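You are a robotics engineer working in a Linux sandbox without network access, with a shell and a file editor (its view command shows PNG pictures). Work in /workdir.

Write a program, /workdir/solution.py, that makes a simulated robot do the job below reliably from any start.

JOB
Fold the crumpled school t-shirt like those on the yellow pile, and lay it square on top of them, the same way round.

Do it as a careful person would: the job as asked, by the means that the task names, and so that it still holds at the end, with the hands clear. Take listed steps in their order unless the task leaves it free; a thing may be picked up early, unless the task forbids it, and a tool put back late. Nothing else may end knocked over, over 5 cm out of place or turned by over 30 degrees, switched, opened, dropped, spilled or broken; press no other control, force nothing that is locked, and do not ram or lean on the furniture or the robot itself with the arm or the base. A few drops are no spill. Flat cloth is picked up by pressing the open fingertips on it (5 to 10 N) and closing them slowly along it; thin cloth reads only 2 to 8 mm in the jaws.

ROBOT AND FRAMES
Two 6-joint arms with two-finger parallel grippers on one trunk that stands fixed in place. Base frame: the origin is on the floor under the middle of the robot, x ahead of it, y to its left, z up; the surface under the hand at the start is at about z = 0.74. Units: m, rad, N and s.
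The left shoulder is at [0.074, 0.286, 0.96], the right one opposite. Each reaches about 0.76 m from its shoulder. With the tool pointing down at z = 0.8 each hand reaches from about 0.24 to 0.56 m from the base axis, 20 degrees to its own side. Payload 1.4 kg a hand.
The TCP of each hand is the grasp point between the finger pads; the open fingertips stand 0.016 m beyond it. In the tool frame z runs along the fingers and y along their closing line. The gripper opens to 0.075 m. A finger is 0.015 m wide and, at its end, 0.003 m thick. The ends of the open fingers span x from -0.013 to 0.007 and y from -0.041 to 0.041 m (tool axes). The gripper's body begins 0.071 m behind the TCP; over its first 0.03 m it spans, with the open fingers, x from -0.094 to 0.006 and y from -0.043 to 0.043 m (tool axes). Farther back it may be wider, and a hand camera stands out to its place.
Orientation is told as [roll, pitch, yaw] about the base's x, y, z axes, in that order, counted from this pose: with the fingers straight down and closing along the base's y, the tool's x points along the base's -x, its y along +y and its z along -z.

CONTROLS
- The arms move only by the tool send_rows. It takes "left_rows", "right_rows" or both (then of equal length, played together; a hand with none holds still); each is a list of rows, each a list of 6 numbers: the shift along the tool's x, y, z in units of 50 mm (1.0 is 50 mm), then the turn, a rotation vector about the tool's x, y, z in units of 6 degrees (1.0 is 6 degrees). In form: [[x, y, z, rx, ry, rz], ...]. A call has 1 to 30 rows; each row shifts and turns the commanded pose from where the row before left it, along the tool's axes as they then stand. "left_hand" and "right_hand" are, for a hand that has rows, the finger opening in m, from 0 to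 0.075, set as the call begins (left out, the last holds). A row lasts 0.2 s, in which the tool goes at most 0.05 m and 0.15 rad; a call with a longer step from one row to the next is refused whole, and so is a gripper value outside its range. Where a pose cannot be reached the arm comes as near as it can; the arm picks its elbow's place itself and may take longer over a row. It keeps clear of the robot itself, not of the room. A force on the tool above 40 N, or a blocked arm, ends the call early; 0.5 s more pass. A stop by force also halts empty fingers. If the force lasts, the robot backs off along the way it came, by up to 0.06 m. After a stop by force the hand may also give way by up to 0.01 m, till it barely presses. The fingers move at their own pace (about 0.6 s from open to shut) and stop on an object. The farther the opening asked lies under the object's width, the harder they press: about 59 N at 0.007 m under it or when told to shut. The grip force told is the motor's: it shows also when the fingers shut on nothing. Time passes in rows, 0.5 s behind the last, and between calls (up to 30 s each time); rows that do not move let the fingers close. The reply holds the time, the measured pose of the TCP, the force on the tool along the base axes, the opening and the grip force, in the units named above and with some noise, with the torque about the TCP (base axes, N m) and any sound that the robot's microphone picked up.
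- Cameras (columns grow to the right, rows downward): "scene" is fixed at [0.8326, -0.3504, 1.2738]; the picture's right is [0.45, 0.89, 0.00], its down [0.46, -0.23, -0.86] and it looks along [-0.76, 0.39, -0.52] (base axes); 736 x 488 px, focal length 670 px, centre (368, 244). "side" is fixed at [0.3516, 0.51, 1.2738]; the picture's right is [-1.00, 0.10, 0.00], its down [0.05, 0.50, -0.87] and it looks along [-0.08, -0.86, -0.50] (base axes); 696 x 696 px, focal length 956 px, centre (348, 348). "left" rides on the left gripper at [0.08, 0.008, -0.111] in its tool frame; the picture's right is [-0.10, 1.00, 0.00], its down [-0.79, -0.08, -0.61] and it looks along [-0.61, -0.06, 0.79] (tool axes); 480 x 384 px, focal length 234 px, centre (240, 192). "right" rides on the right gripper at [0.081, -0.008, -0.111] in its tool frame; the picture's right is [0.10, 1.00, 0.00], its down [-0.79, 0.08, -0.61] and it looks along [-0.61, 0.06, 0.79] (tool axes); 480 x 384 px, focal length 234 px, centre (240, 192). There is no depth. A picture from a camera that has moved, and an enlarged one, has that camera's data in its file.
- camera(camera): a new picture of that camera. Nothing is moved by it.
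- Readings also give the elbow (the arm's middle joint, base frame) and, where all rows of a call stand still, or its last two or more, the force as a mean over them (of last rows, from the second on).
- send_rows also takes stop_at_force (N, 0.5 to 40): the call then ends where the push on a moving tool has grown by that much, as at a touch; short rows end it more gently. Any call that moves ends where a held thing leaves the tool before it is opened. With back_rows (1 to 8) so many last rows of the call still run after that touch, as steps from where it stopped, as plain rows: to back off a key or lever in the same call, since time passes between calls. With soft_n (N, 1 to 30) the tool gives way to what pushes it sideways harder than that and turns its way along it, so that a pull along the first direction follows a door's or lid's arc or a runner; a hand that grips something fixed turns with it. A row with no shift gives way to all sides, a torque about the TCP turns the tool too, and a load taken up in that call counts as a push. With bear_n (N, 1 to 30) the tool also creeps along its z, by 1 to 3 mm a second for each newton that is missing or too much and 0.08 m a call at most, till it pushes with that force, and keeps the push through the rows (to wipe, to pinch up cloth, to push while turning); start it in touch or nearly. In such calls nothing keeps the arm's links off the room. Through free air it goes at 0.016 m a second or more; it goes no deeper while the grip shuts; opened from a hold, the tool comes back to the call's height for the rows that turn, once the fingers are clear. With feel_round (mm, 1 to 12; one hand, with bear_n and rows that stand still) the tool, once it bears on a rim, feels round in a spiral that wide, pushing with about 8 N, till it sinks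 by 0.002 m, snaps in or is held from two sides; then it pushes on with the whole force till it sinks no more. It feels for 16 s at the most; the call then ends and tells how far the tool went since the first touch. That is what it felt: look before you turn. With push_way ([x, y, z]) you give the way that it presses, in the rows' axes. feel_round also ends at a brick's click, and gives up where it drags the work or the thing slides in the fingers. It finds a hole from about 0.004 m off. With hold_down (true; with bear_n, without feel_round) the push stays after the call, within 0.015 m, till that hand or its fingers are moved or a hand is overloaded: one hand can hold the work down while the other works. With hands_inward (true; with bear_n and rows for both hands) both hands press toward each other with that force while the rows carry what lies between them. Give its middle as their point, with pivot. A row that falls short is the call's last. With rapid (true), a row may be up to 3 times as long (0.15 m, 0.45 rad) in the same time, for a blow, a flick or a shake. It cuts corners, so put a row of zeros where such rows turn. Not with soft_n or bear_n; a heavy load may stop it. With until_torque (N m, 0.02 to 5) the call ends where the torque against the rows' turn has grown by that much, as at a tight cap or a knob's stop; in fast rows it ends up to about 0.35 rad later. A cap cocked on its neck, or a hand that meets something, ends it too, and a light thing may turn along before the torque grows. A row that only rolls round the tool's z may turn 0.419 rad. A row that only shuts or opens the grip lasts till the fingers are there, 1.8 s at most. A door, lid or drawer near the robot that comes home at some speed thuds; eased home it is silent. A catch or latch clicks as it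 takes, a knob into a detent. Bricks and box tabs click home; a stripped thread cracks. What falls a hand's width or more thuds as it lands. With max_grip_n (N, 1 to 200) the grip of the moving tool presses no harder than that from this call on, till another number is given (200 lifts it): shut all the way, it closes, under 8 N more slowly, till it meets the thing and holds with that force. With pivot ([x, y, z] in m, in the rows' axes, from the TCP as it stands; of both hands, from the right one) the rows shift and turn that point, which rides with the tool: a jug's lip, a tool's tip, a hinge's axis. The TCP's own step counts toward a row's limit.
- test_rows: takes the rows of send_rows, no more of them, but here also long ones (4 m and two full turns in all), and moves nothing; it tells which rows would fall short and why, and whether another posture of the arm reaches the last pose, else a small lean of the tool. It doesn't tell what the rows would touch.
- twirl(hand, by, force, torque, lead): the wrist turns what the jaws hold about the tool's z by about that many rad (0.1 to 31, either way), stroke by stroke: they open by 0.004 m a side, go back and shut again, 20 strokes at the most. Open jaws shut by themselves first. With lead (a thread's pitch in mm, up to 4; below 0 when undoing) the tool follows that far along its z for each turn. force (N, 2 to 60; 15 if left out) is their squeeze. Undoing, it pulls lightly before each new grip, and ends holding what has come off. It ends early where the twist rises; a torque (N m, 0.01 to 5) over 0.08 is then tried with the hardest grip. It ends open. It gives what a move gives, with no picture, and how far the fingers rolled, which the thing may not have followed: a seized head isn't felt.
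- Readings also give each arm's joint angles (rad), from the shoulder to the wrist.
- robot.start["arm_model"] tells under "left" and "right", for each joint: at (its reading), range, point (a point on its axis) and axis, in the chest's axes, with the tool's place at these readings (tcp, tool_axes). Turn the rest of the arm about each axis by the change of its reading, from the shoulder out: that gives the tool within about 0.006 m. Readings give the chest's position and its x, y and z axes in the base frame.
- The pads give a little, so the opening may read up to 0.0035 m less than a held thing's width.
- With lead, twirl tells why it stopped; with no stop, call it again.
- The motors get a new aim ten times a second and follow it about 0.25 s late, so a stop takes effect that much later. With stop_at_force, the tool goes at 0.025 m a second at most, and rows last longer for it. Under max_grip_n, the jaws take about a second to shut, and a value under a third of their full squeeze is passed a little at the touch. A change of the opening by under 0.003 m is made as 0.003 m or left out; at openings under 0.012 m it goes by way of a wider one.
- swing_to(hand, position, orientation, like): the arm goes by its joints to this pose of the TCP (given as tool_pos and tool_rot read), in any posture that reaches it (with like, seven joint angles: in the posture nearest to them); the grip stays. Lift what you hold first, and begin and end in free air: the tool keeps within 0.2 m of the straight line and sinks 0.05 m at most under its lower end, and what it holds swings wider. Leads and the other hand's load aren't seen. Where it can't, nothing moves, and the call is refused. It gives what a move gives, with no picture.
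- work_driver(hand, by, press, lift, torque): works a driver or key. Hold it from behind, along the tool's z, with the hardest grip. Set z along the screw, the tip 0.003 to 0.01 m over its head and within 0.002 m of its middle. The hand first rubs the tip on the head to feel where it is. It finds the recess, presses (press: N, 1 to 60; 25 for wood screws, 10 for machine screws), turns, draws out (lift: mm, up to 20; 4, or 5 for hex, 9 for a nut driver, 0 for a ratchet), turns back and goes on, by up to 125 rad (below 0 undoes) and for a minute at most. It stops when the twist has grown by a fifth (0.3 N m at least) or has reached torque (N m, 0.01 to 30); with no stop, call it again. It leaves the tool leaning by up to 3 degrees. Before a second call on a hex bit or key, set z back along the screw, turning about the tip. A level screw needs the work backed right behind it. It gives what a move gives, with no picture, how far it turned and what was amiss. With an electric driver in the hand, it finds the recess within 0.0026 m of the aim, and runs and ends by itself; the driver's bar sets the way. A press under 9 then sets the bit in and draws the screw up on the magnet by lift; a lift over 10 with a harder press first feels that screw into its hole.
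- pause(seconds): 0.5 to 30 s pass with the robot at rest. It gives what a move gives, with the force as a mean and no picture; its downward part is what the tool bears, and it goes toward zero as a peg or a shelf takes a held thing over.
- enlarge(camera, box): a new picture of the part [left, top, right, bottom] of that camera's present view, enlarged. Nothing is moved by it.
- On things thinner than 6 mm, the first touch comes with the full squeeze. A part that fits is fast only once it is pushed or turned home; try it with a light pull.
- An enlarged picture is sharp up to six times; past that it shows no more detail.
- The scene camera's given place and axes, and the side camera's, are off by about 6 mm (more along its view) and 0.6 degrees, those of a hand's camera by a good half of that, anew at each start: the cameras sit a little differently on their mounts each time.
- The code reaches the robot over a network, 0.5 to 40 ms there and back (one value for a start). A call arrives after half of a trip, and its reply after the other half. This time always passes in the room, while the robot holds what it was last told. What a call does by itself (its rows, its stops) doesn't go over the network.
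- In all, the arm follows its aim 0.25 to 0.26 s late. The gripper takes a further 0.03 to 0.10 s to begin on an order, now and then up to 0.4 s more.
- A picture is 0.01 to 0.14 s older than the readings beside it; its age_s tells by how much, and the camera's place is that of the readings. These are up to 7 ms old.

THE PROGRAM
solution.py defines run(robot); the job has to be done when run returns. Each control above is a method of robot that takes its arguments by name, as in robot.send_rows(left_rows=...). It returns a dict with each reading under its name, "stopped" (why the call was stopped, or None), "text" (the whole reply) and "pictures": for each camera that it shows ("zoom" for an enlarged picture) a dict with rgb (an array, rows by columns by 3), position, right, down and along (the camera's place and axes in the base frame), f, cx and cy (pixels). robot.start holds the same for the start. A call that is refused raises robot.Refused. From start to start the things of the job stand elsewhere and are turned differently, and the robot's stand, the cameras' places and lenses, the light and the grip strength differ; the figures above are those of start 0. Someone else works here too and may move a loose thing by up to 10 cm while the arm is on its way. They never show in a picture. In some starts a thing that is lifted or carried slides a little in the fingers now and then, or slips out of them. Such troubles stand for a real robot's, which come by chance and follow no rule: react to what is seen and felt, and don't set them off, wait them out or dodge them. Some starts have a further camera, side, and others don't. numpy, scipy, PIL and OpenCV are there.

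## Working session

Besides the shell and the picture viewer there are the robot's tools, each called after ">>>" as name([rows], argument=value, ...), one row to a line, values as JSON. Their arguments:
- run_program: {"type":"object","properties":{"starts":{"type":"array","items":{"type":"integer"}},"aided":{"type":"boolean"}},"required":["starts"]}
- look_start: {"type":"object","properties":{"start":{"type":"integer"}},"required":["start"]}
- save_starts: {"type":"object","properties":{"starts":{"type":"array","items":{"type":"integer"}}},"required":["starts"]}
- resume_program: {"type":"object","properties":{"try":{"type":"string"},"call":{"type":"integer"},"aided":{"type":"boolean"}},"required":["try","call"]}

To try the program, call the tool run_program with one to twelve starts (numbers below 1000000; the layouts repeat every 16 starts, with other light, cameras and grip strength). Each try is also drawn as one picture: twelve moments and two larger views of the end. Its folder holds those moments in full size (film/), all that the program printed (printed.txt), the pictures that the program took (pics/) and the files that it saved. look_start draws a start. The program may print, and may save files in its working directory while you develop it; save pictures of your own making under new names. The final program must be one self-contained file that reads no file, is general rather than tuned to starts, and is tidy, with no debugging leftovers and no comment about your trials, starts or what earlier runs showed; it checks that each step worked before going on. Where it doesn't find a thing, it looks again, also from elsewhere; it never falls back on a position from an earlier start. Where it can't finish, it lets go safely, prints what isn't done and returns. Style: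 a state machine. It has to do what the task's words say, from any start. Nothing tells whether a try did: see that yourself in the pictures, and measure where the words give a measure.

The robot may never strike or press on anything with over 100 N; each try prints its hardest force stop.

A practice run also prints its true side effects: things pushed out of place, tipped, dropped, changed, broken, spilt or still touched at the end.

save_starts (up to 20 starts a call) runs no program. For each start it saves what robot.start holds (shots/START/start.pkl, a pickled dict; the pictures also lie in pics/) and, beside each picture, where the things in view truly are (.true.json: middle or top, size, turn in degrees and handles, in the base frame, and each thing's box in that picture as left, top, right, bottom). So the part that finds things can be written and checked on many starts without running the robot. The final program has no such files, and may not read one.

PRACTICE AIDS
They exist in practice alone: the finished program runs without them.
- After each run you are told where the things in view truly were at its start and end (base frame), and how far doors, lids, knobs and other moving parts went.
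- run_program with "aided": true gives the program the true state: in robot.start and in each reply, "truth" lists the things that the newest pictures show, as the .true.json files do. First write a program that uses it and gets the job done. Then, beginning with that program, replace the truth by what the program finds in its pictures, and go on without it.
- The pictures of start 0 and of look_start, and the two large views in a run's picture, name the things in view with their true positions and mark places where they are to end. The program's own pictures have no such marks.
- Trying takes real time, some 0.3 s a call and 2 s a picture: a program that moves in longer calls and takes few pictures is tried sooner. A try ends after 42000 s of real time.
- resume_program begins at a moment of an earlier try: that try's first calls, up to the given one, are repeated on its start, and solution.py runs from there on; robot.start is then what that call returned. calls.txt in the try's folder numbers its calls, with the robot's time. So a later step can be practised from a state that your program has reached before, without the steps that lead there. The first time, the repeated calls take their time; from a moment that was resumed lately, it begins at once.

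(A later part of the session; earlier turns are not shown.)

```bash
cd /workdir; cat dev/src/40_shirt.py dev/src/50_job.py
```

```text
# ---------------------------------------------------------------- the shirt


class Cloth:
    """The shirt as it lies: its cells, its outline, and how pointed each place of the outline is."""

    def __init__(self, chart, mask):
        self.chart, self.grid, self.mask = chart, chart.grid, mask
        self.outline = self.grid.outline(mask)
        self.centre = self.grid.xy[mask].mean(0)
        self.area = mask.sum() * self.grid.cell ** 2
        kernel = disc(0.035 / self.grid.cell).astype(np.float32)
        layers = cv2.filter2D(at(self.grid.xy, 1.0) * mask[..., None], -1, kernel / kernel.sum())
        sums = layers[tuple(np.round(self.grid.index(self.outline)).astype(int).T)]
        self.bluntness = sums[:, 2]
        self.inward = unit(sums[:, :2] / sums[:, 2:] - self.outline)

    def grip_at(self, index, depth=0.018):
        """The spot just inside a place of the outline, and the way inwards from there."""
        return self.outline[index] + depth * self.inward[index], self.inward[index]

    def tip_towards(self, way, near=None, within=0.09):
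        """The place of the outline that lies farthest along a way, among those near a point."""
        score = self.outline @ unit(way) - 0.03 * self.bluntness
        if near is not None:
            score -= 3 * np.maximum(np.linalg.norm(self.outline - near, axis=1) - within, 0)
        return np.argmax(score)


# The flat shirt: how far each corner lies from the hem and from the middle line.
HEM, ARMPIT, CUFF, SLEEVE, SHOULDER, COLLAR, NECK = HALF_SHIRT = np.array(
    [(0, 0.16), (0.265, 0.16), (0.25, 0.218), (0.338, 0.255), (0.378, 0.135), (0.408, 0.055), (0.39, 0)])
SHIRT = np.r_[HALF_SHIRT, HALF_SHIRT[-2::-1] * [1, -1]]


def match_shirt(cloth):
    """The frame in which the body of the pattern covers the cloth best, and how well, up to one."""
    grid, patch = around(cloth.centre, 0.5, 0.008), around((0, 0), 0.32, 0.008)
    mask = cloth.grid.sample(cloth.mask, grid.xy)
    best = 0, None
    for angle in np.radians(np.arange(0, 360, 5)):
        frame = Frame(-0.2 * heading(angle), heading(angle))
        along, sideways = np.moveaxis(np.abs(frame.local(patch.xy) + [0.05, 0]) - [0.05, 0], -1, 0)
        inside = patch.fill(frame.place(SHIRT))
        weights = inside * np.where((along < 0.27) & (sideways < 0.16), 1.0, 0.5)
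        weights -= 1.0 * (~inside & (along < 0.2) & (along > -0.05) & (sideways < 0.22))
        score = cv2.matchTemplate(mask, (weights / weights[inside].sum()).astype(np.float32), cv2.TM_CCORR)
        if score.max() > best[0]:
            corner = grid.place(np.unravel_index(score.argmax(), score.shape))
            best = score.max(), Frame(corner - patch.low + frame.origin, frame.way)
    return best[1], best[0]


def settle(frame, cloth, points):
    """The frame adjusted so that points of the pattern lie on the cloth's outline, and how far each stays outside."""
    depth = -depth_in(cloth.mask, cloth.grid)

    def moved(change):
        return Frame(frame.origin + change[:2], heading(bearing(frame.way) + change[2] / 0.2))

    def misses(change):
        return cloth.grid.sample(depth, moved(change[:3] * 0.01).place(points))

    found = np.zeros(3)
    for scale in (0.03, 0.006):
        found = optimize.least_squares(misses, found, lambda x: optimize.approx_fprime(x, misses, 0.2),
                                       loss='cauchy', f_scale=scale).x
    return moved(found * 0.01), misses(found)

# ---------------------------------------------------------------- the job

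# Postures for the first look round: radius, outward swing, height, lean and spin of the tool.
SURVEY = [(0.20, -35, 1.02, 0, 0), (0.30, -35, 0.98, 0, 60), (0.25, -25, 1.08, 20, 0), (0.42, -10, 0.95, 0, -80),
          (0.42, 20, 0.90, 25, 0), (0.33, 40, 0.98, 0, 0), (0.22, 35, 1.02, 0, 0)]
# Where the fingers take one side of the shirt, in the pattern.
HEM_GRIP, SLEEVE_GRIP = np.array([0.013, 0.147]), np.array([0.33, 0.239])


def spread_over(grid, mask, count=90):
    """About so many table points, evenly spread over a mask."""
    step = max(1, int(np.sqrt(mask.sum() / count)))
    return at(grid.xy[::step, ::step][mask[::step, ::step]], TABLE)


def points_in(polygon, margin=0.03):
    return spread_over(ROOM, grown(ROOM.fill(polygon), margin / ROOM.cell))


def box(along, sideways):
    """The corners of a rectangle between two limits each way."""
    return np.array([(along[i], sideways[j]) for i, j in ((0, 0), (0, 1), (1, 1), (1, 0))], float)


class Job:
    """The state machine: each state is a method that returns the next one."""

    def __init__(self, robot):
        self.hands = Hands(robot)
        self.table = self.free = self.room = self.pile = self.cloth = self.frame = None
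        self.trails = self.spreads = 0

    # ---- looking

    def survey(self):
        hands, views = self.hands, []
        for radius, swing, height, lean, spin in SURVEY:
            goals = {}
            for hand, side in SIDE.items():
                out = heading(np.radians(swing * side))
                R = posed(np.radians((swing + spin) * side), out * np.radians(lean))
                goals[hand] = inverse(hand, at(shoulder_axis(hand)[:2] + radius * out, height), R)[0]
            hands.travel(goals, hold=1)
            views += [hands.view(hand) for hand in SIDE]
        for hand, arm in hands.arms.items():
            own = [view for view in views if view.hand == hand]
            arm.white = table_white(own)
            for view in own:
                view.classify(arm.white)
        agreed = calibrate(views, hands.arms, ROOM)
        self.table, bare = find_table(views, agreed)
        self.pile = find_pile(views, self.table)
        chart = Map(views, ROOM)
        self.free = find_room(self.table, bare, chart.cloth)
        self.see_pile()
        self.cloth = self.shirt_in(chart)
        self.keep('survey', chart, lines=[(self.pile.corners(), (255, 0, 0)), (ROOM.outline(self.room > 0), (0, 0, 255))])  # DEV
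        return self.take_tip

    def nearer_hand(self, xy):
        return min(SIDE, key=lambda hand: np.linalg.norm(xy - shoulder_axis(hand)[:2]))

    def see_pile(self):
        """Measure the pile from near by."""
        hand = self.nearer_hand(self.pile.centre)
        points = points_in(self.pile.corners(), 0.05)
        views = self.hands.look(at(points, self.pile.top), [hand], least=3)
        top = badge_height(views, self.pile.centre) or self.pile.top
        self.pile = find_stack(views, self.pile.centre, top) or self.pile
        self.room = depth_in(self.free & ~ROOM.fill(self.pile.corners(0.02)), ROOM)
        self.trace('pile', self.pile.centre, self.pile.way, self.pile.top, self.pile.length, self.pile.width, self.pile.badge)  # DEV
        self.keep('pile', self.pile.chart, lines=[(self.pile.corners(), (255, 0, 0))])  # DEV

    def shirt_in(self, chart):
        grid = chart.grid
        chart.cloth &= (ROOM.sample(self.table, grid.xy) > 0.5) & ~grid.fill(self.pile.corners(0.025))
        blobs = chart.blobs()
        return Cloth(chart, blobs[0]) if blobs else None

    def see_shirt(self, expected, hands=tuple(SIDE)):
        """Look at the points where the shirt should be, and then at whatever of its outline is still unseen."""
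        grid = around(expected.mean(0), 0.42)
        views = self.hands.look(expected, hands)
        for _ in range(2):
            chart = Map(views, grid)
            self.cloth = self.shirt_in(chart)
            if self.cloth is None:
                raise Setback('the shirt is not where it was')
            unseen = grown(self.cloth.mask, 4) & ~chart.seen
            if unseen.sum() < 30 or len(hands) < 2:
                break
            views += self.hands.look(spread_over(grid, grown(unseen, 12), 40), hands, rounds=1)
        return self.cloth

    # ---- opening the shirt out

    def grasp_for(self, hand, spot, inward, slant=0.6):
        """The best tool axes for pinching up a tip, and their cost."""
        axes, _, costs = self.hands.pinch_poses(hand, spot, across(inward), slant=slant)
        return (axes[0], costs[0]) if len(axes) else (None, np.inf)

    def trail_site(self, lead):
        route = [(-0.22, 0, 0.56), (-0.1, 0, 0.47), (0.27, 0, 0.2)]
        ends = [(-0.2, 0, 0), (-0.05, 0, 0)]
        site, cost = find_site(self.room, box((-0.2, 0.3), (-0.08, 0.08)),
                               {lead: route + ends, OTHER[lead]: ends}, SIDE[lead], 90)
        return cost, lead, site, route

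    def take_tip(self):
        """Pinch up the most pointed place of the outline."""
        cloth = self.see_shirt(spread_over(self.cloth.grid, grown(self.cloth.mask, 0.03 / self.cloth.grid.cell)))
        options = []
        for hand in SIDE:
            effort = self.trail_site(hand)[0]
            for index in np.argsort(cloth.bluntness)[:150:6]:
                spot, inward = cloth.grip_at(index, 0.025)
                axes, cost = self.grasp_for(hand, spot, inward)
                options.append((effort + cloth.bluntness[index] + 0.05 * cost, index, hand, spot, axes))
        _, _, self.lead, spot, axes = min(options)
        self.keep('heap', cloth.chart, [spot], cloth.mask)  # DEV
        if axes is None:
            raise Setback('the shirt is out of reach')
        self.hands.stand_aside([OTHER[self.lead]])
        self.hands.pinch({self.lead: (spot, axes)})
        self.trails = self.spreads = 0
        return self.trail

    def trail(self):
        """Let the shirt hang from one hand and draw it out on the table, so that its lowest corner lies free."""
        hands, lead = self.hands, self.lead
        site, route = self.trail_site(lead)[2:]
        here, route = hands[lead].tip, site.above(route)
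        hands.carry({lead: [at(here, TABLE + 0.25), at((here + route[0]) / 2, TABLE + 0.5), route[0]]}, firm=0)
        self.snap('hang')  # DEV
        hands.carry({lead: route[1:]}, firm=0)
        cloth = self.see_shirt(points_in(site.place(box((-0.24, 0.08), (-0.08, 0.08)))), [OTHER[lead]])
        spot, inward = cloth.grip_at(cloth.tip_towards(-site.way))
        self.trace('trail', lead, site.origin, site.way, 'tip', site.local(spot))  # DEV
        self.keep('trail', cloth.chart, [spot], cloth.mask)  # DEV
        self.trails += 1
        hand = OTHER[lead] if self.trails > 1 else lead
        axes = self.grasp_for(hand, spot, inward)[0]
        if axes is None:
            raise Setback('the free corner is out of reach')
        if hand == lead:
            hands.let_go([lead])
            hands.stand_aside([OTHER[lead]])
        hands.pinch({hand: (spot, axes)})
        return self.trail if hand == lead else self.spread

    def hang(self, goals):
        """Lift the shirt with both hands to two places, never drawing them farther apart than at either end."""
        tips = {hand: self.hands[hand].tip for hand in SIDE}
        middle, line = (tips['left'] + tips['right']) / 2, (tips['left'] - tips['right'])[:2]
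        new_middle, new_line = (goals['left'] + goals['right']) / 2, (goals['left'] - goals['right'])[:2]
        swing = wrap(bearing(new_line) - bearing(line))
        shares, rises = np.array([0.05, 0.35, 0.75, 1]), np.array([0.25, 0.6, 0.9, 1])
        halves = (np.linalg.norm(line) * (1 - shares) + np.linalg.norm(new_line) * shares) / 2
        centres = middle[:2] + shares[:, None] * (new_middle - middle)[:2]
        offsets = halves[:, None] * heading(bearing(line) + shares * swing)
        self.hands.carry({hand: at(centres + side * offsets, tips[hand][2] + rises * (goals[hand][2] - tips[hand][2]))
                          for hand, side in SIDE.items()}, swing * shares, firm=0.05)

    def spread_site(self, span):
        depth, last = (0.35, 0.02) if span > 0.4 else (0.46, 0.16)
        profile = [(-0.22, 0.5), (-0.22, depth + 0.04), (-0.12, depth - 0.03), (0.17, last + 0.04), (0.21, last), (0.21, 0.015)]
        routes = {hand: np.insert(profile, 1, side * span / 2, 1) for hand, side in SIDE.items()}
        footprint = np.array([(0.21, span / 2), (0.21, 0), (0.21, -span / 2), (0, -0.19), (-0.17, -0.16), (-0.17, 0.16), (0, 0.19)])
        return find_site(self.room, footprint, routes)[0], routes

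    def spread(self):
        """Hold the shirt up taut between both hands, and draw it down on the table."""
        hands = self.hands
        site, routes = self.spread_site(0.48)
        apart = min(np.linalg.norm(hands['left'].tip - hands['right'].tip), 0.44)
        self.hang({hand: site.above((-0.17, side * max(apart, 0.22) / 2, 0.48)) for hand, side in SIDE.items()})
        span = hands.stretch(0.52)
        self.snap('spread')  # DEV
        site, routes = self.spread_site(span - 0.005)
        self.trace('spread', round(span, 3), site.origin, site.way)  # DEV
        hands.carry({hand: site.above(route) for hand, route in routes.items()}, firm=0.05)
        self.ends = {hand: hands[hand].tip[:2] for hand in SIDE}
        hands.let_go(list(SIDE))
        self.site = site
        self.spreads += 1
        self.see_shirt(points_in(site.place(box((-0.2, 0.22), (-span / 2 - 0.03, span / 2 + 0.03)))))
        return self.take_stock

    def take_stock(self):
        """Choose the next two corners: one side of the shirt if it lies open, else the lowest corner and a held one."""
        cloth = self.cloth
        frame, score = match_shirt(cloth)
        self.trace('stock', round(score, 3), frame.origin, frame.way, 'badge', cloth.chart.badge.sum() * 0.04)  # DEV
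        self.keep('stock', cloth.chart, [], cloth.mask, [(frame.place(SHIRT), (0, 255, 0) if score > 0.68 else (255, 0, 0))])  # DEV
        if score > 0.68:
            self.frame = frame
            return self.take_side
        if self.spreads > 3:
            return self.take_tip
        apex = cloth.grip_at(cloth.tip_towards(-self.site.way))
        options = []
        for hand, side in SIDE.items():
            end = cloth.grip_at(cloth.tip_towards(self.site.axes.T @ [0.5, side], self.ends[hand], 0.05))
            grasps, cost = self.hands.pinch_pair({hand: end, OTHER[hand]: apex})
            options.append((cost + 5 * (hand != self.lead), hand, grasps))
        cost, hand, grasps = min(options)
        if not np.isfinite(cost):
            return self.take_tip
        self.hands.pinch(grasps)
        self.lead = OTHER[hand]
        return self.spread

    def side_grips(self, side):
        """Spots and ways inwards at the hem's corner and the sleeve's tip on one side of the pattern."""
        cloth, frame = self.cloth, self.frame
        return [cloth.grip_at(cloth.tip_towards(frame.axes.T @ (way * np.array([1, side])), frame.place(corner * [1, side]), within))
                for corner, way, within in ((HEM, (-1, 1), 0.06), (SLEEVE, (0.35, 1), 0.09))]

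    def face_up(self):
        """Whether the badge shows at its place in the pattern."""
        chart = self.cloth.chart
        near = np.linalg.norm(self.frame.local(chart.grid.xy) - [0.28, 0], axis=-1) < 0.06
        return (chart.badge & near).sum() * chart.grid.cell ** 2 > 0.0008

    def side_site(self, sleeve_hand, folding):
        """Where and how to lay the shirt down by one side, which either ends folded over or as flat as can be."""
        fold = self.pile.width / 2 + 0.003
        hem = [(-0.29, 0.44), (-0.19, 0.37), (0.09, 0.08), (0.135, 0.05)]
        sleeve = [(-0.29, 0.535), (-0.185, 0.46), (0.15, 0.15), (0.207, 0.11)]
        if folding:
            hem += [(fold, 0.055), (2 * fold - HEM_GRIP[1] - 0.02, 0.014)]
            sleeve += [(fold, 0.13), (2 * fold - SLEEVE_GRIP[1], 0.014)]
        else:
            hem += [(0.14, 0.03), (HEM_GRIP[1], 0.01)]
            sleeve += [(0.17, 0.075), (0.11, 0.02)]
        side = SIDE[sleeve_hand]
        routes = {sleeve_hand: np.insert(sleeve, 1, side * (SLEEVE_GRIP[0] - 0.2), 1),
                  OTHER[sleeve_hand]: np.insert(hem, 1, side * (HEM_GRIP[0] - 0.2), 1)}
        footprint = (np.array([HEM * [1, -1], SLEEVE * [1, -1], COLLAR * [1, -1], SHOULDER, ARMPIT, HEM]) - [0.2, 0])[:, ::-1] * [1, side]
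        later = {sleeve_hand: (-SLEEVE_GRIP[1], side * 0.13, 0), OTHER[sleeve_hand]: (-HEM_GRIP[1], side * -0.19, 0)}
        site, cost = find_site(self.room, footprint, {hand: np.r_[routes[hand], [later[hand]]] for hand in SIDE})
        return site, routes, cost

    def take_side(self):
        """Pinch one side of the open shirt: face up, so that it comes to lie face down, and else the other way."""
        up = self.face_up()
        options = []
        for side in (1, -1):
            hem, sleeve = self.side_grips(side)
            apart = np.linalg.norm(hem[0] - sleeve[0])
            for hand in SIDE:
                grasps, cost = self.hands.pinch_pair({hand: sleeve, OTHER[hand]: hem})
                turns_over = side * SIDE[hand] > 0
                line = SIDE[hand] * (sleeve[0] - hem[0])
                cost += 0.5 * wrap(bearing(line) - np.pi / 2) ** 2 + 4 * (not turns_over) + 20 * abs(apart - 0.33)
                options.append((cost, side, hand, grasps, turns_over))
        self.trace('sides', 'up', up, [(round(float(o[0]), 2),) + o[1:3] for o in options])  # DEV
        cost, side, self.sleeve_hand, grasps, turns_over = min(options)
        if not np.isfinite(cost):
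            return self.take_tip
        self.keep('side', self.cloth.chart, [g[0] for g in grasps.values()], self.cloth.mask, [(self.frame.place(SHIRT), (0, 255, 0))])  # DEV
        self.hands.pinch(grasps)
        self.folding = up and turns_over
        return self.lay_side

    def lay_side(self):
        hands, side = self.hands, SIDE[self.sleeve_hand]
        site, routes, cost = self.side_site(self.sleeve_hand, self.folding)
        self.trace('side site', self.sleeve_hand, self.folding, site.origin, site.way, round(cost, 2))  # DEV
        middle = (routes['left'][0] + routes['right'][0]) / 2
        self.hang({hand: site.above(middle + 0.88 * (route[0] - middle) + [0.07, 0, 0]) for hand, route in routes.items()})
        span = hands.stretch(0.37)
        self.trace('side span', round(span, 3))  # DEV
        self.snap('side')  # DEV
        wider = np.clip(span - 0.004, 0.25, 0.36) - np.linalg.norm(SLEEVE_GRIP - HEM_GRIP)
        hands.carry({hand: site.above(route + [0, SIDE[hand] * wider / 2, 0]) for hand, route in routes.items()},
                    firm=0.1, step=0.04)
        self.ends = {hand: hands[hand].tip[:2] for hand in SIDE}
        hands.let_go(list(SIDE))
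        self.site, self.frame = site, Frame(site.place((0, -0.2 * side)), side * site.axes[1])
        self.see_shirt(points_in(site.place(box((-0.26, 0.17), (-0.21, 0.21)))))
        return self.check_side

    def check_side(self):
        """Fit the pattern to the half that trailed, which is then folded over or taken for the next lay."""
        self.near = near = SIDE[self.sleeve_hand]
        points = beaded(np.r_[[(0, -0.06)], HALF_SHIRT[:-1]] * [1, near])
        self.frame, misses = settle(self.frame, self.cloth, points)
        self.trace('check', self.frame.origin, self.frame.way, 'up', self.face_up(), 'misses', (misses[::2] * 1000).round())  # DEV
        self.keep('laid', self.cloth.chart, [], self.cloth.mask, [(self.frame.place(SHIRT), (0, 255, 0))])  # DEV
        if self.folding and np.percentile(np.abs(misses), 75) < 0.015:
            return self.fold_side
        self.spreads += 1
        return self.take_side if np.median(np.abs(misses)) < 0.015 else self.take_stock

    # ---- folding

    def fold(self, goals, landing=0.014, **options):
        """Carry what the hands hold over in an arc, and let it go."""
        routes = {}
        for hand, goal in goals.items():
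            start = self.hands[hand].tip[:2]
            shares, lifts = np.array([0.15, 0.5, 0.8, 1]), np.array([0.2, 0.42, 0.25, 0])
            routes[hand] = at(start + shares[:, None] * (goal - start), TABLE + landing + lifts * np.linalg.norm(goal - start))
        self.hands.carry(routes, step=0.035, **options)
        self.hands.let_go(list(goals))

    def fold_side(self):
        frame, near = self.frame, self.near
        edge = frame.local(self.cloth.outline) * [1, -near]
        edge = edge[(edge[:, 1] > 0.04) & (np.abs(edge[:, 0] - 0.27) < 0.08), 1]
        line = np.clip(self.pile.width + 0.006 - np.median(edge), 0.075, 0.11)
        self.trace('first fold at', np.median(edge), 'second', line)  # DEV
        hem, sleeve = self.side_grips(near)
        grasps, cost = self.hands.pinch_pair({self.sleeve_hand: sleeve, OTHER[self.sleeve_hand]: hem})
        if not np.isfinite(cost):
            raise Setback('the second side is out of reach')
        self.hands.pinch(grasps)
        goals = {}
        for hand, (spot, _) in grasps.items():
            along, sideways = frame.local(spot)
            goals[hand] = frame.place((along, near * (2 * line - (0 if hand == self.sleeve_hand else 0.02)) - sideways))
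        self.fold(goals, 0.018)
        self.see_shirt(points_in(frame.place(box((0, 0.41), (-0.1, 0.1)))))
        return self.fold_hem

    def measure(self):
        packet = Packet(self.cloth.chart, self.cloth.mask)
        self.trace('packet', packet.centre, packet.way, packet.length, packet.width, packet.fullness)  # DEV
        self.keep('packet', self.cloth.chart, [], self.cloth.mask, [(packet.corners(), (255, 0, 0))])  # DEV
        axes = np.array([packet.way, across(packet.way), -packet.way, -across(packet.way)])
        best = np.argmax(axes @ self.frame.way)
        if best % 2:
            packet.length, packet.width = packet.width, packet.length
        packet.way = axes[best]
        return packet

    def fold_hem(self):
        strip = self.measure()
        spot = strip.place(0.02 - strip.length / 2)
        line = strip.length / 2 - self.pile.length - 0.008
        goal = strip.place(2 * line - 0.02 + strip.length / 2)
        hand = min(SIDE, key=lambda name: strain(name, at(np.array([spot, goal]), TABLE)).sum())
        axes = self.grasp_for(hand, spot, strip.way, 0.2)[0]
        if axes is None:
            raise Setback('the hem is out of reach')
        self.hands.stand_aside([OTHER[hand]])
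        self.hands.pinch({hand: (spot, axes)}, 0.06)
        self.fold({hand: goal}, 0.025, firm=2)
        self.see_shirt(points_in(strip.place(np.array([-0.05, -0.05, 0.21, 0.21]), np.array([-0.1, 0.1, 0.1, -0.1]))))
        return self.stack

    def stack(self):
        """Take the packet by its fold, let it hang, and lay it on the pile with its other face up."""
        hands, packet = self.hands, self.measure()
        self.see_pile()
        pile, hand, inset = self.pile, self.nearer_hand(self.pile.centre), 0.022
        spot, free = packet.place(inset - packet.length / 2), packet.length - inset
        high = pile.top + free + 0.04
        far, last = packet.length / 2, inset - packet.length / 2
        route = [at(spot + 0.3 * free * packet.way, TABLE + 0.6 * free), at(spot + 0.6 * free * packet.way, high),
                 at(pile.place(far + 0.01), high), at(pile.place(far - 0.005), pile.top + free),
                 at(pile.place(far - 0.55 * free), pile.top + 0.55 * free), at(pile.place(last), pile.top + 0.02)]
        swing = wrap(bearing(-pile.way) - bearing(packet.way))
        options = []
        for R in hands.pinch_poses(hand, spot, across(packet.way), slant=0.15)[0][:12]:
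            for total in (swing, swing - np.sign(swing) * 2 * np.pi):
                turns = total * np.array([0, 0, 1, 1, 1, 1])
                options.append((hands.course(hand, (at(spot, TABLE), R), route, turns, 3)[1], len(options), R, turns))
        if not options:
            raise Setback('the folded shirt is out of reach')
        cost, _, R, turns = min(options)
        self.trace('stack', hand, round(cost, 2), turns[-1])  # DEV
        hands.stand_aside([OTHER[hand]])
        hands.pinch({hand: (spot, R)}, 0.05, top=0.04)
        tips, axes = hands.course(hand, hands[hand].pose, route, turns, 3)[0]
        hands.glide({hand: (tips[:9], axes[:9])}, step=0.04)
        self.snap('carry')  # DEV
        hands.glide({hand: (tips[9:], axes[9:])}, step=0.025)
        hands.stay([hand], grip={hand: 0.05}, touching=True)
        hands.rise([hand], pile.top + 0.1)
        return self.check_stack

    def check_stack(self):
        pile = self.pile
        views = self.hands.look(at(points_in(pile.corners(), 0.05), pile.top), [self.nearer_hand(pile.centre)], least=3)
        self.keep('stacked', Map(views, around(pile.centre, 0.24, 0.001), pile.top + 0.018), lines=[(pile.corners(), (255, 0, 0))])  # DEV

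    def recover(self, setback):
        self.trace('SETBACK', setback)  # DEV
        for arm in self.hands.arms.values():
            arm.holding = False
        self.hands.let_go(list(SIDE), OPEN)
        near = (self.room > 0) & (np.minimum(strain('left', at(ROOM.xy, TABLE)), 1) + np.minimum(strain('right', at(ROOM.xy, TABLE)), 1) < 0.1)
        self.see_shirt(spread_over(ROOM, near))
        return self.take_tip


def run(robot):
    job = Job(robot)
```

```bash
cd /workdir; cat dev/devhooks.py dev/build.py dev/exp2.py dev/fake.py dev/off.py dev/maps.py dev/big.py dev/show.py dev/util.py
```

```text
import time, pickle, os, numpy as np, cv2
from PIL import Image
np.set_printoptions(precision=3, suppress=True, linewidth=220)
class Link:
    """counts calls, keeps the newest truth"""
    def __init__(s, robot, n=0):
        s.robot=robot; s.start=robot.start; s.Refused=robot.Refused; s.n=n; s.truth=None; s.last=None; s.t=robot.start.get('time',0); s.t0=time.time()
    def __getattr__(s,name):
        if name.startswith('__'): raise AttributeError(name)
        f=getattr(s.robot,name)
        def g(**k):
            t=time.time(); r=f(**k); s.n+=1; s.last=r if 'left_tool_pos' in r else s.last; s.real=time.time()-t
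            s.dt=r.get('time',s.t)-s.t; s.t=r.get('time',s.t)
            for x in r.get('truth') or []:
                if 'neck' in x: s.truth=x
            return r
        return g
def log(*a):
    with open('log.txt','a') as f: print(*a,file=f)
def trace(self,*a):
    r=getattr(self,'robot',None) or self.hands.robot
    log(f'[{r.n} {r.t:.0f}s {time.time()-r.t0:.0f}]',*a)
def trace_call(self,call,reply):
    r=self.robot
    notes=[(k,v) for k,v in reply.items() if isinstance(v,str) and k!='text']
    s=' | '.join(f"{h[0]} n{len(call[h+'_rows'])} tip{self.arms[h].tip} lag{((self.arms[h].read[0]-self.arms[h].aim[0])*1000).round(0)} F{reply[h+'_force']} w{reply[h+'_width']}" for h in ('left','right') if h+'_rows' in call)
    log(f'   {r.n} {r.t:.1f}s dt{r.dt:.1f} real{r.real:.0f}',s,[k for k in call if not k.endswith('_rows')],notes or '')
def picture(chart,marks=(),mask=None,lines=()):
    im=np.clip(chart.colour*215,0,255).astype('u1'); g=chart.grid
    im=np.ascontiguousarray(im)
    m=chart.cloth if mask is None else mask
    cs=cv2.findContours(m.astype('u1'),cv2.RETR_LIST,cv2.CHAIN_APPROX_NONE)[0]
    cv2.drawContours(im,cs,-1,(255,255,255),1)
    for L,c in lines: cv2.polylines(im,[np.round(g.index(L)[:,::-1]).astype('i4')],True,c,1)
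    for p,c in marks: cv2.circle(im,tuple(int(v) for v in g.index(p)[::-1]),3,c,-1)
    return np.ascontiguousarray(im[::-1,::-1])
def keep(self,name,chart,marks=(),mask=None,lines=()):
    r=self.hands.robot; marks=[(p,(255,0,255)) for p in marks]; t=r.truth
    if t:
        marks+=[(p,c) for p,c in zip(t['own_corners']+[t['neck']],[(255,0,0),(255,90,0),(0,0,255),(0,160,255),(0,0,0)])]
        trace(self,name,'truth',t['own_corners'],t['neck'],t['lies_open'],t['top_z'])
    im=picture(chart,marks,mask,lines)
    cv2.putText(im,f'{os.path.basename(os.getcwd()).split("start")[-1]}:{r.n} {name}',(3,13),0,0.45,(0,255,0),1)
    Image.fromarray(im).save(f'm{r.n:04d}_{name}.png')
    views=[{k:v for k,v in w.__dict__.items() if k in('hand','read','rgb','f','centre','given','offset','position','axes','pivot','basis')}|{'clear':np.packbits(w.clear),'white':self.hands[w.hand].white} for w in chart.views]
    pickle.dump(dict(views=views,low=chart.grid.low,shape=chart.grid.shape,cell=chart.grid.cell,truth=t),open(f'm{r.n:04d}_{name}.pkl','wb'))
def snap(self,name):
    r=self.hands.robot
    for c in ('scene','side'):
        if c in r.start.get('pictures',{}) or c=='scene':
            try: Image.fromarray(np.asarray(r.camera(camera=c)['pictures'][c]['rgb'])).save(f's{r.n:04d}_{name}_{c}.jpg')
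            except Exception as e: log('snap',e)
def install(ns):
    ns['Job'].snap=snap
    ns['Hands'].trace=trace; ns['Hands'].trace_call=trace_call; ns['Job'].trace=trace; ns['Job'].keep=keep
import glob, traceback
def drive(ns, robot, first=None, limit=40, setbacks=2, minutes=999):
    """runs the state machine, pickling the job before each state; picks a pickle up again when resumed"""
    link=Link(robot); job=None
    if robot.start.get('time',0)>0.01:
        for f in sorted(glob.glob('/workdir/runs/*/state_*.key'),reverse=True):
            k=pickle.load(open(f,'rb'))
            if abs(k['time']-robot.start['time'])<0.06 and all(np.allclose(k[h],robot.start[h+'_tool_pos'],atol=0.001) for h in('left','right')):
                class U(pickle.Unpickler):
                    def find_class(s,m,n): return ns[n] if n in ns and m not in('numpy','builtins') and isinstance(ns[n],type) else super().find_class(m,n)
                job,name,link.n,link.truth=U(open(f[:-4]+'.pkl','rb')).load(); job.hands.robot=link; log('resumed',f); break
        if job is None: print('no state'); return
    else: job=ns['Job'](link); name='survey'
    state=getattr(job,first or name); n=0
    while state and n<limit and (time.time()-link.t0<60*minutes or state.__name__ in('check_side','fold_side','fold_hem','stack','check_stack')):
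        n+=1; trace(job,'STATE',state.__name__)
        try: dump(ns,job,state.__name__,link)
        except Exception: log(traceback.format_exc())
        try:
            try: state=state()
            except ns['Setback'] as e:
                setbacks-=1; print('setback',state.__name__,e)
                if setbacks<0: break
                state=job.recover(e)
        except Exception:
            log(traceback.format_exc()); print(traceback.format_exc()[-300:]); break
    if job: dump(ns,job,'end',link)
    trace(job,'END'); return job
def dump(ns,job,name,link):
    if not link.last: return
    import sys,types,copy
    mod=ns['__name__']; old=sys.modules.get(mod); fake=types.ModuleType(mod); fake.__dict__.update(ns); sys.modules[mod]=fake
    r=job.hands.robot; job.hands.robot=None; lo=job.hands.lookouts; job.hands.lookouts={}
    class P(pickle.Pickler):
        def reducer_override(s,o):
            if type(o).__name__=='View': return (tuple,())
            if type(o).__name__=='Grid': return (ns['Grid'],(o.low,o.low+(np.array(o.shape)-0.5)*o.cell,o.cell))
            return NotImplemented
    try:
        P(open(f'state_{link.n:04d}_{name}.pkl','wb')).dump((job,name,link.n,link.truth))
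        pickle.dump({'time':link.last['time'],**{h:link.last[h+'_tool_pos'] for h in('left','right')}},open(f'state_{link.n:04d}_{name}.key','wb'))
    finally:
        job.hands.robot=r; job.hands.lookouts=lo
        if old is None: del sys.modules[mod]
        else: sys.modules[mod]=old
#!/usr/bin/env python3
"""build.py [final] [exp.py]: concatenates src into solution.py"""
import sys,glob,re
src=''.join(open(f).read().rstrip('\n')+'\n\n' for f in sorted(glob.glob('/workdir/dev/src/*.py'))).rstrip('\n')+'\n'
if 'final' in sys.argv:
    src=''.join(l for l in src.splitlines(True) if not l.rstrip().endswith('# DEV'))
else:
    src+="\nimport sys; sys.path.insert(0,'/workdir/dev')\nimport devhooks; devhooks.install(globals())\n"
    for a in sys.argv[1:]: src+=open(a).read()
open('/workdir/solution.py','w').write(src)
compile(src,'solution.py','exec')
def run(robot): devhooks.drive(globals(),robot,limit=24,setbacks=2,minutes=55)
"""kinematic stand-in: python dev/fake.py START  (runs solution.py on a flat picture of the table)"""
import sys,os,pickle,shutil; sys.path.insert(0,'/workdir/dev')
import numpy as np, cv2
S=int(sys.argv[1]); d=f'/tmp/fake_start{S}'; shutil.rmtree(d,ignore_errors=True); os.makedirs(d); os.chdir(d)
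ns={'__name__':'solution'}; exec(compile(open('/workdir/solution.py').read(),'solution.py','exec'),ns); globals().update({k:v for k,v in ns.items() if k!='__name__'})
PILE={0:(.355,-.465,0),3:(.305,-.715,0),9:(.305,-.115,0),4:(.715,.305,90),13:(.815,.305,90),12:(.686,-.254,45),5:(.405,-.665,0)}[S]
G=Grid((-0.3,-1.2),(1.3,1.2),0.003); rng=np.random.default_rng(0)
TEX=np.exp(blur(rng.normal(size=G.shape),2)*0.12)[...,None]*np.array([190,180,160])
w=heading(np.radians(PILE[2])); P=lambda a,b: np.array(PILE[:2])+np.multiply.outer(a,w)+np.multiply.outer(b,across(w))
rect=lambda a,b,c,e: P(np.array([a,a,b,b]),np.array([c,e,e,c]))
TEX[~G.fill(rect(-.18,.52,-.27,1.13))]*=0.45; TEX[G.fill(rect(.225,.485,.795,1.055))]=(50,110,110)
class Fake:
    class Refused(Exception): pass
    def __init__(s):
        s.pose={'left':(np.array([.27,.05,.98]),DOWN),'right':(np.array([.33,-.22,.98]),DOWN)}; s.w={h:.075 for h in SIDE}; s.t=0
        c=P(0.05,0.42); s.cloth=c+heading(np.linspace(0,6.2,9))*np.array([.1,.13,.08,.09,.1,.08,.1,.09,.1])[:,None]; s.corners=s.cloth[:4]; s.badge=None; s.span=0.47; s.start=s.read()
    def read(s):
        r={'time':round(s.t,2),'stopped':None,'text':''}
        for h,(p,R) in s.pose.items():
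            d=s.pose['left'][0]-s.pose['right'][0]
            if max(s.w.values())<0.004 and p[2]>1.1 and np.linalg.norm(d)>s.span: p=p-SIDE[h]*unit(d)*(np.linalg.norm(d)-s.span)*0.4
            r.update({h+'_tool_pos':p.tolist(),h+'_tool_rot':Rotation.from_matrix(R@DOWN).as_euler('xyz').tolist(),h+'_width':s.w[h],h+'_force':[0,0,0]})
        return r
    def send_rows(s,**k):
        n=0; lim=3 if k.get('rapid') else 1; track={}
        for h in SIDE:
            if h+'_rows' not in k: continue
            rows=np.array(k[h+'_rows']); n=len(rows); assert n<=30; track[h]=[]
            if h+'_hand' in k:
                if k[h+'_hand']>0 and s.w[h]<0.004: s.drop(h)
                s.w[h]=max(k[h+'_hand'],0.003)
            for row in rows:
                assert np.linalg.norm(row[:3])<=lim+1e-6 and np.linalg.norm(row[3:])*np.radians(6)<=0.15*lim+1e-6,row
                p,R=s.pose[h]; s.pose[h]=p+R@row[:3]*.05,R@turn(row[3:]*np.radians(6)); q,ins=inverse(h,*s.pose[h]); track[h].append(q)
                if ins<0 or own_gap(h,q)<-0.003: print('BAD',round(s.t,1),h,s.pose[h][0].round(3),q.round(2),round(ins,3),round(own_gap(h,q),3))
        b=[balls(h,np.array(track.get(h,[inverse(h,*s.pose[h])[0]]))) for h in SIDE]
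        if gap_between(*b).min()<0: print('ARMS',round(s.t,1),gap_between(*b).min().round(3))
        s.t+=0.2*n+0.5
        return s.read()
    def drop(s,h): pass
    def camera(s,camera):
        p,R=s.pose[camera]; sd=SIDE[camera]; ax=np.array([[-0.1*sd,.995,0],[-.785,-.079*sd,-.615],[-.612,-.061*sd,.789]])@R.T; c=p+R@(HAND_CAMERA+[0,.008*sd,0])
        uv=np.moveaxis(np.indices((384,480))[::-1],0,-1); rays=at((uv-[239.5,191.5])/233.6,1.0)@ax
        hit=lambda z: G.index(c+rays*((z-c[2])/np.minimum(rays[...,2:],-1e-3)))[...,::-1].astype('f4')
        T=TEX.copy(); T[G.fill(s.cloth)]=(170,140,50)
        if s.badge is not None: T[np.linalg.norm(G.xy-s.badge,axis=-1)<0.022]=(70,95,55)
        im=cv2.remap(T.astype('f4'),hit(TABLE),None,1)
        box=G.fill(rect(-.105,.105,-.087,.087)).astype('f4')
        for z in(.745,.76,.78): im[cv2.remap(box,hit(z),None,1)>.5]=(170,140,50)
        im[cv2.remap((np.linalg.norm(G.xy-P(-.035,0.),axis=-1)<.025).astype('f4'),hit(.78),None,1)>.5]=(70,95,55)
        r=s.read(); r['pictures']={camera:dict(rgb=im.astype('u1'),position=c,right=ax[0],down=ax[1],along=ax[2],f=233.6,cx=240,cy=192)}
        r['truth']=[dict(own_corners=at(s.corners,.74).tolist(),neck=at(s.corners[2:].mean(0),.74).tolist(),lies_open=0,top_z=0)]
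        return r
f=Fake(); Job.snap=lambda *a:None
ls=Job.lay_side
def lay_side(j): f.span=0.33; return ls(j)
Job.lay_side=lay_side
see=Job.see_shirt
def see_shirt(j,*a,**k):
    fr=sys._getframe(1); name=fr.f_code.co_name; L=fr.f_locals; f.badge=None
    if name=='trail': f.cloth=L['site'].place([(0.28,0),(0,0.07),(-0.17,0),(0,-0.07)])
    if name=='spread':
        if j.spreads==1: f.cloth=j.site.place([(0.22,0.26),(-0.1,0.1),(0.22,-0.26)])
        else: F=Frame(j.site.place((-0.15,0)),j.site.way); f.cloth=F.place(SHIRT); f.badge=F.place((0.28,0)) if S%2 else None
    if name=='lay_side':
        near=SIDE[j.sleeve_hand]; P=SHIRT*[1,near]; P[:,1]=np.maximum(P[:,1],-0.094 if j.folding else -0.18); f.cloth=j.frame.place(P*[1,near]); f.badge=None if j.folding else j.frame.place((0.28,0))
    if name=='fold_side': f.cloth=j.frame.place(box((0,0.405),(-0.092,0.092)))
    if name=='fold_hem': f.cloth=j.frame.place(box((0.19,0.405),(-0.092,0.092)))
    return see(j,*a,**k)
Job.see_shirt=see_shirt
ns['run'](f); print('robot time',f.t)
import sys,pickle,time,glob; sys.path.insert(0,'/workdir/dev')
from util import *
np.set_printoptions(precision=3, suppress=True, linewidth=200)
exec(''.join(open(f).read() for f in sorted(glob.glob('/workdir/dev/src/*.py'))))
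def views008(s,pick=(1,2,3,6,9,10,12)):
    L=pickle.load(open(f'/workdir/runs/008_start{s}/log.pkl','rb'))
    L=[l for l in L if l[0] in SIDE][2:]
    arms={h:Arm(h,L[0][2]) for h in SIDE}; V=[]
    for k,(c,p,r,t) in enumerate(L):
        if k//2 in pick:
            for a in arms.values(): a.note(r)
            V.append(View(c,p,arms))
    for h in SIDE:
        w=table_white([v for v in V if v.hand==h])
        for v in V:
            if v.hand==h: v.classify(w)
    return V,arms,L
def loadmap(path):
    d=pickle.load(open(path,'rb')); V=[]
    for w in d['views']:
        v=View.__new__(View); v.__dict__.update(w); v.clear=np.unpackbits(w['clear']).reshape(v.rgb.shape[:2])>0; v.classify(w['white']); V.append(v)
    g=Grid(d['low'],d['low']+(np.array(d['shape'])-0.5)*d['cell'],d['cell'])
    return V,g,d['truth']
def loadstate(path):
    ns=globals()
    class U(pickle.Unpickler):
        def find_class(s,m,n): return ns[n] if n in ns and m not in('numpy','builtins') and isinstance(ns[n],type) else super().find_class(m,n)
    return U(open(path,'rb')).load()[0]
#!/usr/bin/env python3
"""maps.py RUN COLS H name-patterns [s=1,2,3]"""
import sys,glob,os,re; sys.path.insert(0,'/workdir/dev')
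from util import *
a=[x for x in sys.argv[4:] if not x.startswith('s=')]; ss=[x[2:].split(',') for x in sys.argv[4:] if x.startswith('s=')]
ims=[]
for run in sorted(glob.glob('/workdir/runs/'+sys.argv[1]+'*'),key=lambda r:(r.split('/')[-1][:3],int(re.findall(r'\d+',r.split('start')[-1])[0]))):
    if ss and run.split('start')[-1] not in ss[0]: continue
    for f in sorted(glob.glob(run+'/m*.png')):
        if any(re.search(p,os.path.basename(f)) for p in a): ims.append(np.array(Image.open(f).convert('RGB')))
save(tile(ims,int(sys.argv[2]),int(sys.argv[3]))); print(len(ims))
"""big.py COLS H reach files... : sharp maps of kept states"""
exec(open('/workdir/dev/off.py').read())
def bigmap(f,reach=0.3,cell=0.001,z=0.746,best=False):
    V,g,t=loadmap(f); ch=Map(V,g); b=ch.blobs()
    c=np.array(t['own_corners'])[:,:2].mean(0) if t else g.xy[b[0]].mean(0)
    b=min(b,key=lambda m:np.linalg.norm(g.xy[m].mean(0)-c)); p=g.xy[b]; c=(p.min(0)+p.max(0))/2
    G=around(c,reach,cell); M=Map(V,G,z)
    im=np.ascontiguousarray(np.clip((M.colour*1.25)**1.6*255,0,255).astype('u1'))
    if t:
        for p,col in zip(t['own_corners']+[t['neck']],[(255,0,0),(255,90,0),(0,0,255),(0,160,255),(0,0,0)]): cv2.circle(im,tuple(int(v) for v in G.index(p)[::-1]),4,col,-1)
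    im=np.ascontiguousarray(im[::-1,::-1]); cv2.putText(im,f.split('runs/')[-1][:-4]+(f" {t['lies_open']} {t['top_z']}" if t else ''),(3,16),0,0.55,(255,0,255),1); return im
if __name__=='__main__':
    save(tile([bigmap(f,float(sys.argv[3])) for f in sys.argv[4:]],int(sys.argv[1]),int(sys.argv[2])))
#!/usr/bin/env python3
import sys,glob,os; sys.path.insert(0,'/workdir/dev')
from util import *
run=glob.glob('/workdir/runs/'+sys.argv[1]+'*')[0]
cols=int(sys.argv[2]); h=int(sys.argv[3])
pats=sys.argv[4:] or ['']
fs=[]
for p in pats: fs+=sorted(glob.glob(run+'/pics/*'+p+'*.png'))
ims=[]
for f in fs:
    im=np.array(Image.open(f).convert('RGB'))
    im=cv2.resize(im,(int(im.shape[1]*h/im.shape[0]),h),interpolation=cv2.INTER_AREA)
    cv2.putText(im,os.path.basename(f)[:-4],(3,14),0,0.5,(255,0,255),1); ims.append(im)
save(tile(ims,cols))
import json, pickle, numpy as np, cv2
from PIL import Image
def loadpic(path):
    d=json.load(open(path[:-4]+'.json'))
    d={k:(np.array(v) if isinstance(v,list) else v) for k,v in d.items()}
    d['rgb']=np.array(Image.open(path).convert('RGB'))
    return d
def project(p,P):
    d=np.asarray(P,float)-p['position']
    z=d@p['along']
    return np.stack([p['cx']+p['f']*(d@p['right'])/z,p['cy']+p['f']*(d@p['down'])/z],-1),z
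def backproject(p,uv,z):
    uv=np.asarray(uv,float)
    r=p['along']+(uv[...,:1]-p['cx'])/p['f']*p['right']+(uv[...,1:]-p['cy'])/p['f']*p['down']
    t=(z-p['position'][2])/r[...,2:]
    return p['position']+t*r
def ortho(p,z=0.74,x=(-0.3,1.1),y=(-1.0,1.0),res=0.004):
    xs=np.arange(x[1],x[0],-res); ys=np.arange(y[1],y[0],-res)
    X,Y=np.meshgrid(xs,ys,indexing='ij')
    uv,d=project(p,np.stack([X,Y,np.full_like(X,z)],-1))
    uv[d<=0.01]=-10
    return cv2.remap(p['rgb'],uv[...,0].astype('f4'),uv[...,1].astype('f4'),cv2.INTER_LINEAR)
def grid(im,x,y,res,step=0.1):
    im=np.ascontiguousarray(im)
    for v in np.arange(np.ceil(x[0]/step)*step,x[1],step):
        for w in np.arange(np.ceil(y[0]/step)*step,y[1],step):
            c=(int(round((y[1]-w)/res)),int(round((x[1]-v)/res)))
            cv2.circle(im,c,1,(255,0,0),-1)
    for v in np.arange(np.ceil(x[0]/step)*step,x[1],step): cv2.putText(im,'%.1f'%v,(0,int((x[1]-v)/res)+4),0,0.35,(255,0,255))
    for w in np.arange(np.ceil(y[0]/step)*step,y[1],step*2): cv2.putText(im,'%.1f'%w,(int((y[1]-w)/res)-10,10),0,0.35,(255,0,255))
    return im
def tile(ims,cols,h=None):
    if h: ims=[cv2.resize(i,(int(i.shape[1]*h/i.shape[0]),h),interpolation=cv2.INTER_AREA) for i in ims]
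    H=max(i.shape[0] for i in ims); W=max(i.shape[1] for i in ims)
    rows=(len(ims)+cols-1)//cols
    out=np.zeros((rows*H,cols*W,3),np.uint8)
    for k,i in enumerate(ims):
        if i.ndim==2: i=np.dstack([i]*3)
        out[k//cols*H:k//cols*H+i.shape[0],k%cols*W:k%cols*W+i.shape[1]]=i
    return out
def save(im,path='/tmp/v.png'): Image.fromarray(im).save(path)
```

```bash
cd /workdir; sed -i 's/(M.colour\*1.25)\*\*1.6/(M.colour*0.98)**1.3/' dev/big.py; for d in runs/009_start*; do echo $d $(ls $d | grep '^m.*pkl' | tr '\n' ' '); done; for d in runs/010_start*; do echo $d $(ls $d | grep '^m.*pkl' | tr '\n' ' '); done
```

```text
runs/009_start0 m0021_survey.pkl m0024_heap.pkl m0034_trail.pkl m0046_trail.pkl m0061_diag.pkl m0077_sleeves.pkl m0096_hems.pkl m0113_again.pkl
runs/009_start1 m0021_survey.pkl m0024_heap.pkl m0034_trail.pkl m0046_trail.pkl m0061_diag.pkl m0075_heap.pkl m0085_trail.pkl m0100_diag.pkl m0123_heap.pkl
runs/009_start10 m0021_survey.pkl m0024_heap.pkl m0034_trail.pkl m0046_trail.pkl m0058_diag.pkl m0070_heap.pkl m0080_trail.pkl m0092_diag.pkl m0109_sleeves.pkl m0123_hems.pkl m0140_again.pkl
runs/009_start12 m0021_survey.pkl m0024_heap.pkl m0034_trail.pkl m0046_trail.pkl m0065_diag.pkl m0082_sleeves.pkl m0096_hems.pkl m0110_again.pkl
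runs/009_start15 m0021_survey.pkl m0024_heap.pkl m0034_trail.pkl m0046_trail.pkl m0058_diag.pkl m0075_sleeves.pkl m0092_hems.pkl m0111_again.pkl
runs/009_start2 m0021_survey.pkl m0024_heap.pkl m0034_trail.pkl m0046_trail.pkl m0061_diag.pkl m0084_heap.pkl m0094_trail.pkl m0106_diag.pkl m0124_heap.pkl m0134_trail.pkl m0149_diag.pkl m0166_sleeves.pkl m0180_hems.pkl m0197_again.pkl
runs/009_start3 m0021_survey.pkl m0024_heap.pkl m0037_heap.pkl m0047_trail.pkl m0059_trail.pkl m0071_diag.pkl m0090_heap.pkl m0100_trail.pkl m0112_diag.pkl m0130_sleeves.pkl m0148_hems.pkl m0164_again.pkl
runs/009_start4 m0021_survey.pkl m0024_heap.pkl m0034_trail.pkl m0046_trail.pkl m0054_heap.pkl m0064_trail.pkl m0072_heap.pkl m0082_trail.pkl m0094_diag.pkl m0108_sleeves.pkl m0122_hems.pkl m0136_again.pkl
runs/009_start5 m0021_survey.pkl m0024_heap.pkl m0034_trail.pkl m0046_trail.pkl m0058_diag.pkl
runs/009_start7 m0021_survey.pkl m0024_heap.pkl m0034_trail.pkl m0046_trail.pkl m0058_diag.pkl m0077_heap.pkl m0087_trail.pkl m0099_diag.pkl m0113_sleeves.pkl m0127_hems.pkl m0141_again.pkl
runs/009_start8 m0021_survey.pkl m0024_heap.pkl m0034_trail.pkl m0046_trail.pkl m0058_diag.pkl m0072_sleeves.pkl m0086_hems.pkl
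runs/009_start9 m0021_survey.pkl m0024_heap.pkl m0034_trail.pkl m0046_trail.pkl m0058_diag.pkl m0072_sleeves.pkl m0086_hems.pkl m0106_again.pkl
runs/010_start0 m0027_pile.pkl m0027_survey.pkl m0030_heap.pkl m0043_trail.pkl m0057_trail.pkl m0074_stock.pkl m0094_side.pkl m0094_stock.pkl m0112_laid.pkl m0112_side.pkl m0112_stock.pkl m0128_laid.pkl m0128_side.pkl
runs/010_start2 m0027_pile.pkl m0027_survey.pkl m0030_heap.pkl m0041_trail.pkl m0053_trail.pkl m0070_side.pkl m0070_stock.pkl m0091_laid.pkl m0091_side.pkl m0109_laid.pkl
runs/010_start5 m0027_pile.pkl m0027_survey.pkl m0030_heap.pkl m0041_trail.pkl m0053_trail.pkl m0070_side.pkl m0070_stock.pkl m0090_heap.pkl m0101_trail.pkl m0113_trail.pkl m0135_stock.pkl
runs/010_start9 m0027_pile.pkl m0027_survey.pkl m0030_heap.pkl m0041_trail.pkl m0053_trail.pkl m0074_stock.pkl m0095_side.pkl m0095_stock.pkl m0113_laid.pkl m0113_side.pkl m0131_laid.pkl m0131_side.pkl m0149_laid.pkl m0149_side.pkl
```

```bash
cd /workdir; python dev/big.py 3 600 0.3 runs/009_start0/m0096_hems.pkl runs/009_start10/m0123_hems.pkl runs/009_start12/m0096_hems.pkl runs/009_start15/m0092_hems.pkl runs/009_start2/m0180_hems.pkl runs/009_start9/m0086_hems.pkl; cp /tmp/v.png /tmp/v1.png;  python dev/big.py 3 600 0.3 runs/010_start2/m0070_stock.pkl runs/010_start5/m0070_stock.pkl runs/010_start9/m0095_stock.pkl runs/010_start0/m0074_stock.pkl runs/010_start9/m0074_stock.pkl runs/010_start5/m0135_stock.pkl
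```

```text
(no output)
```

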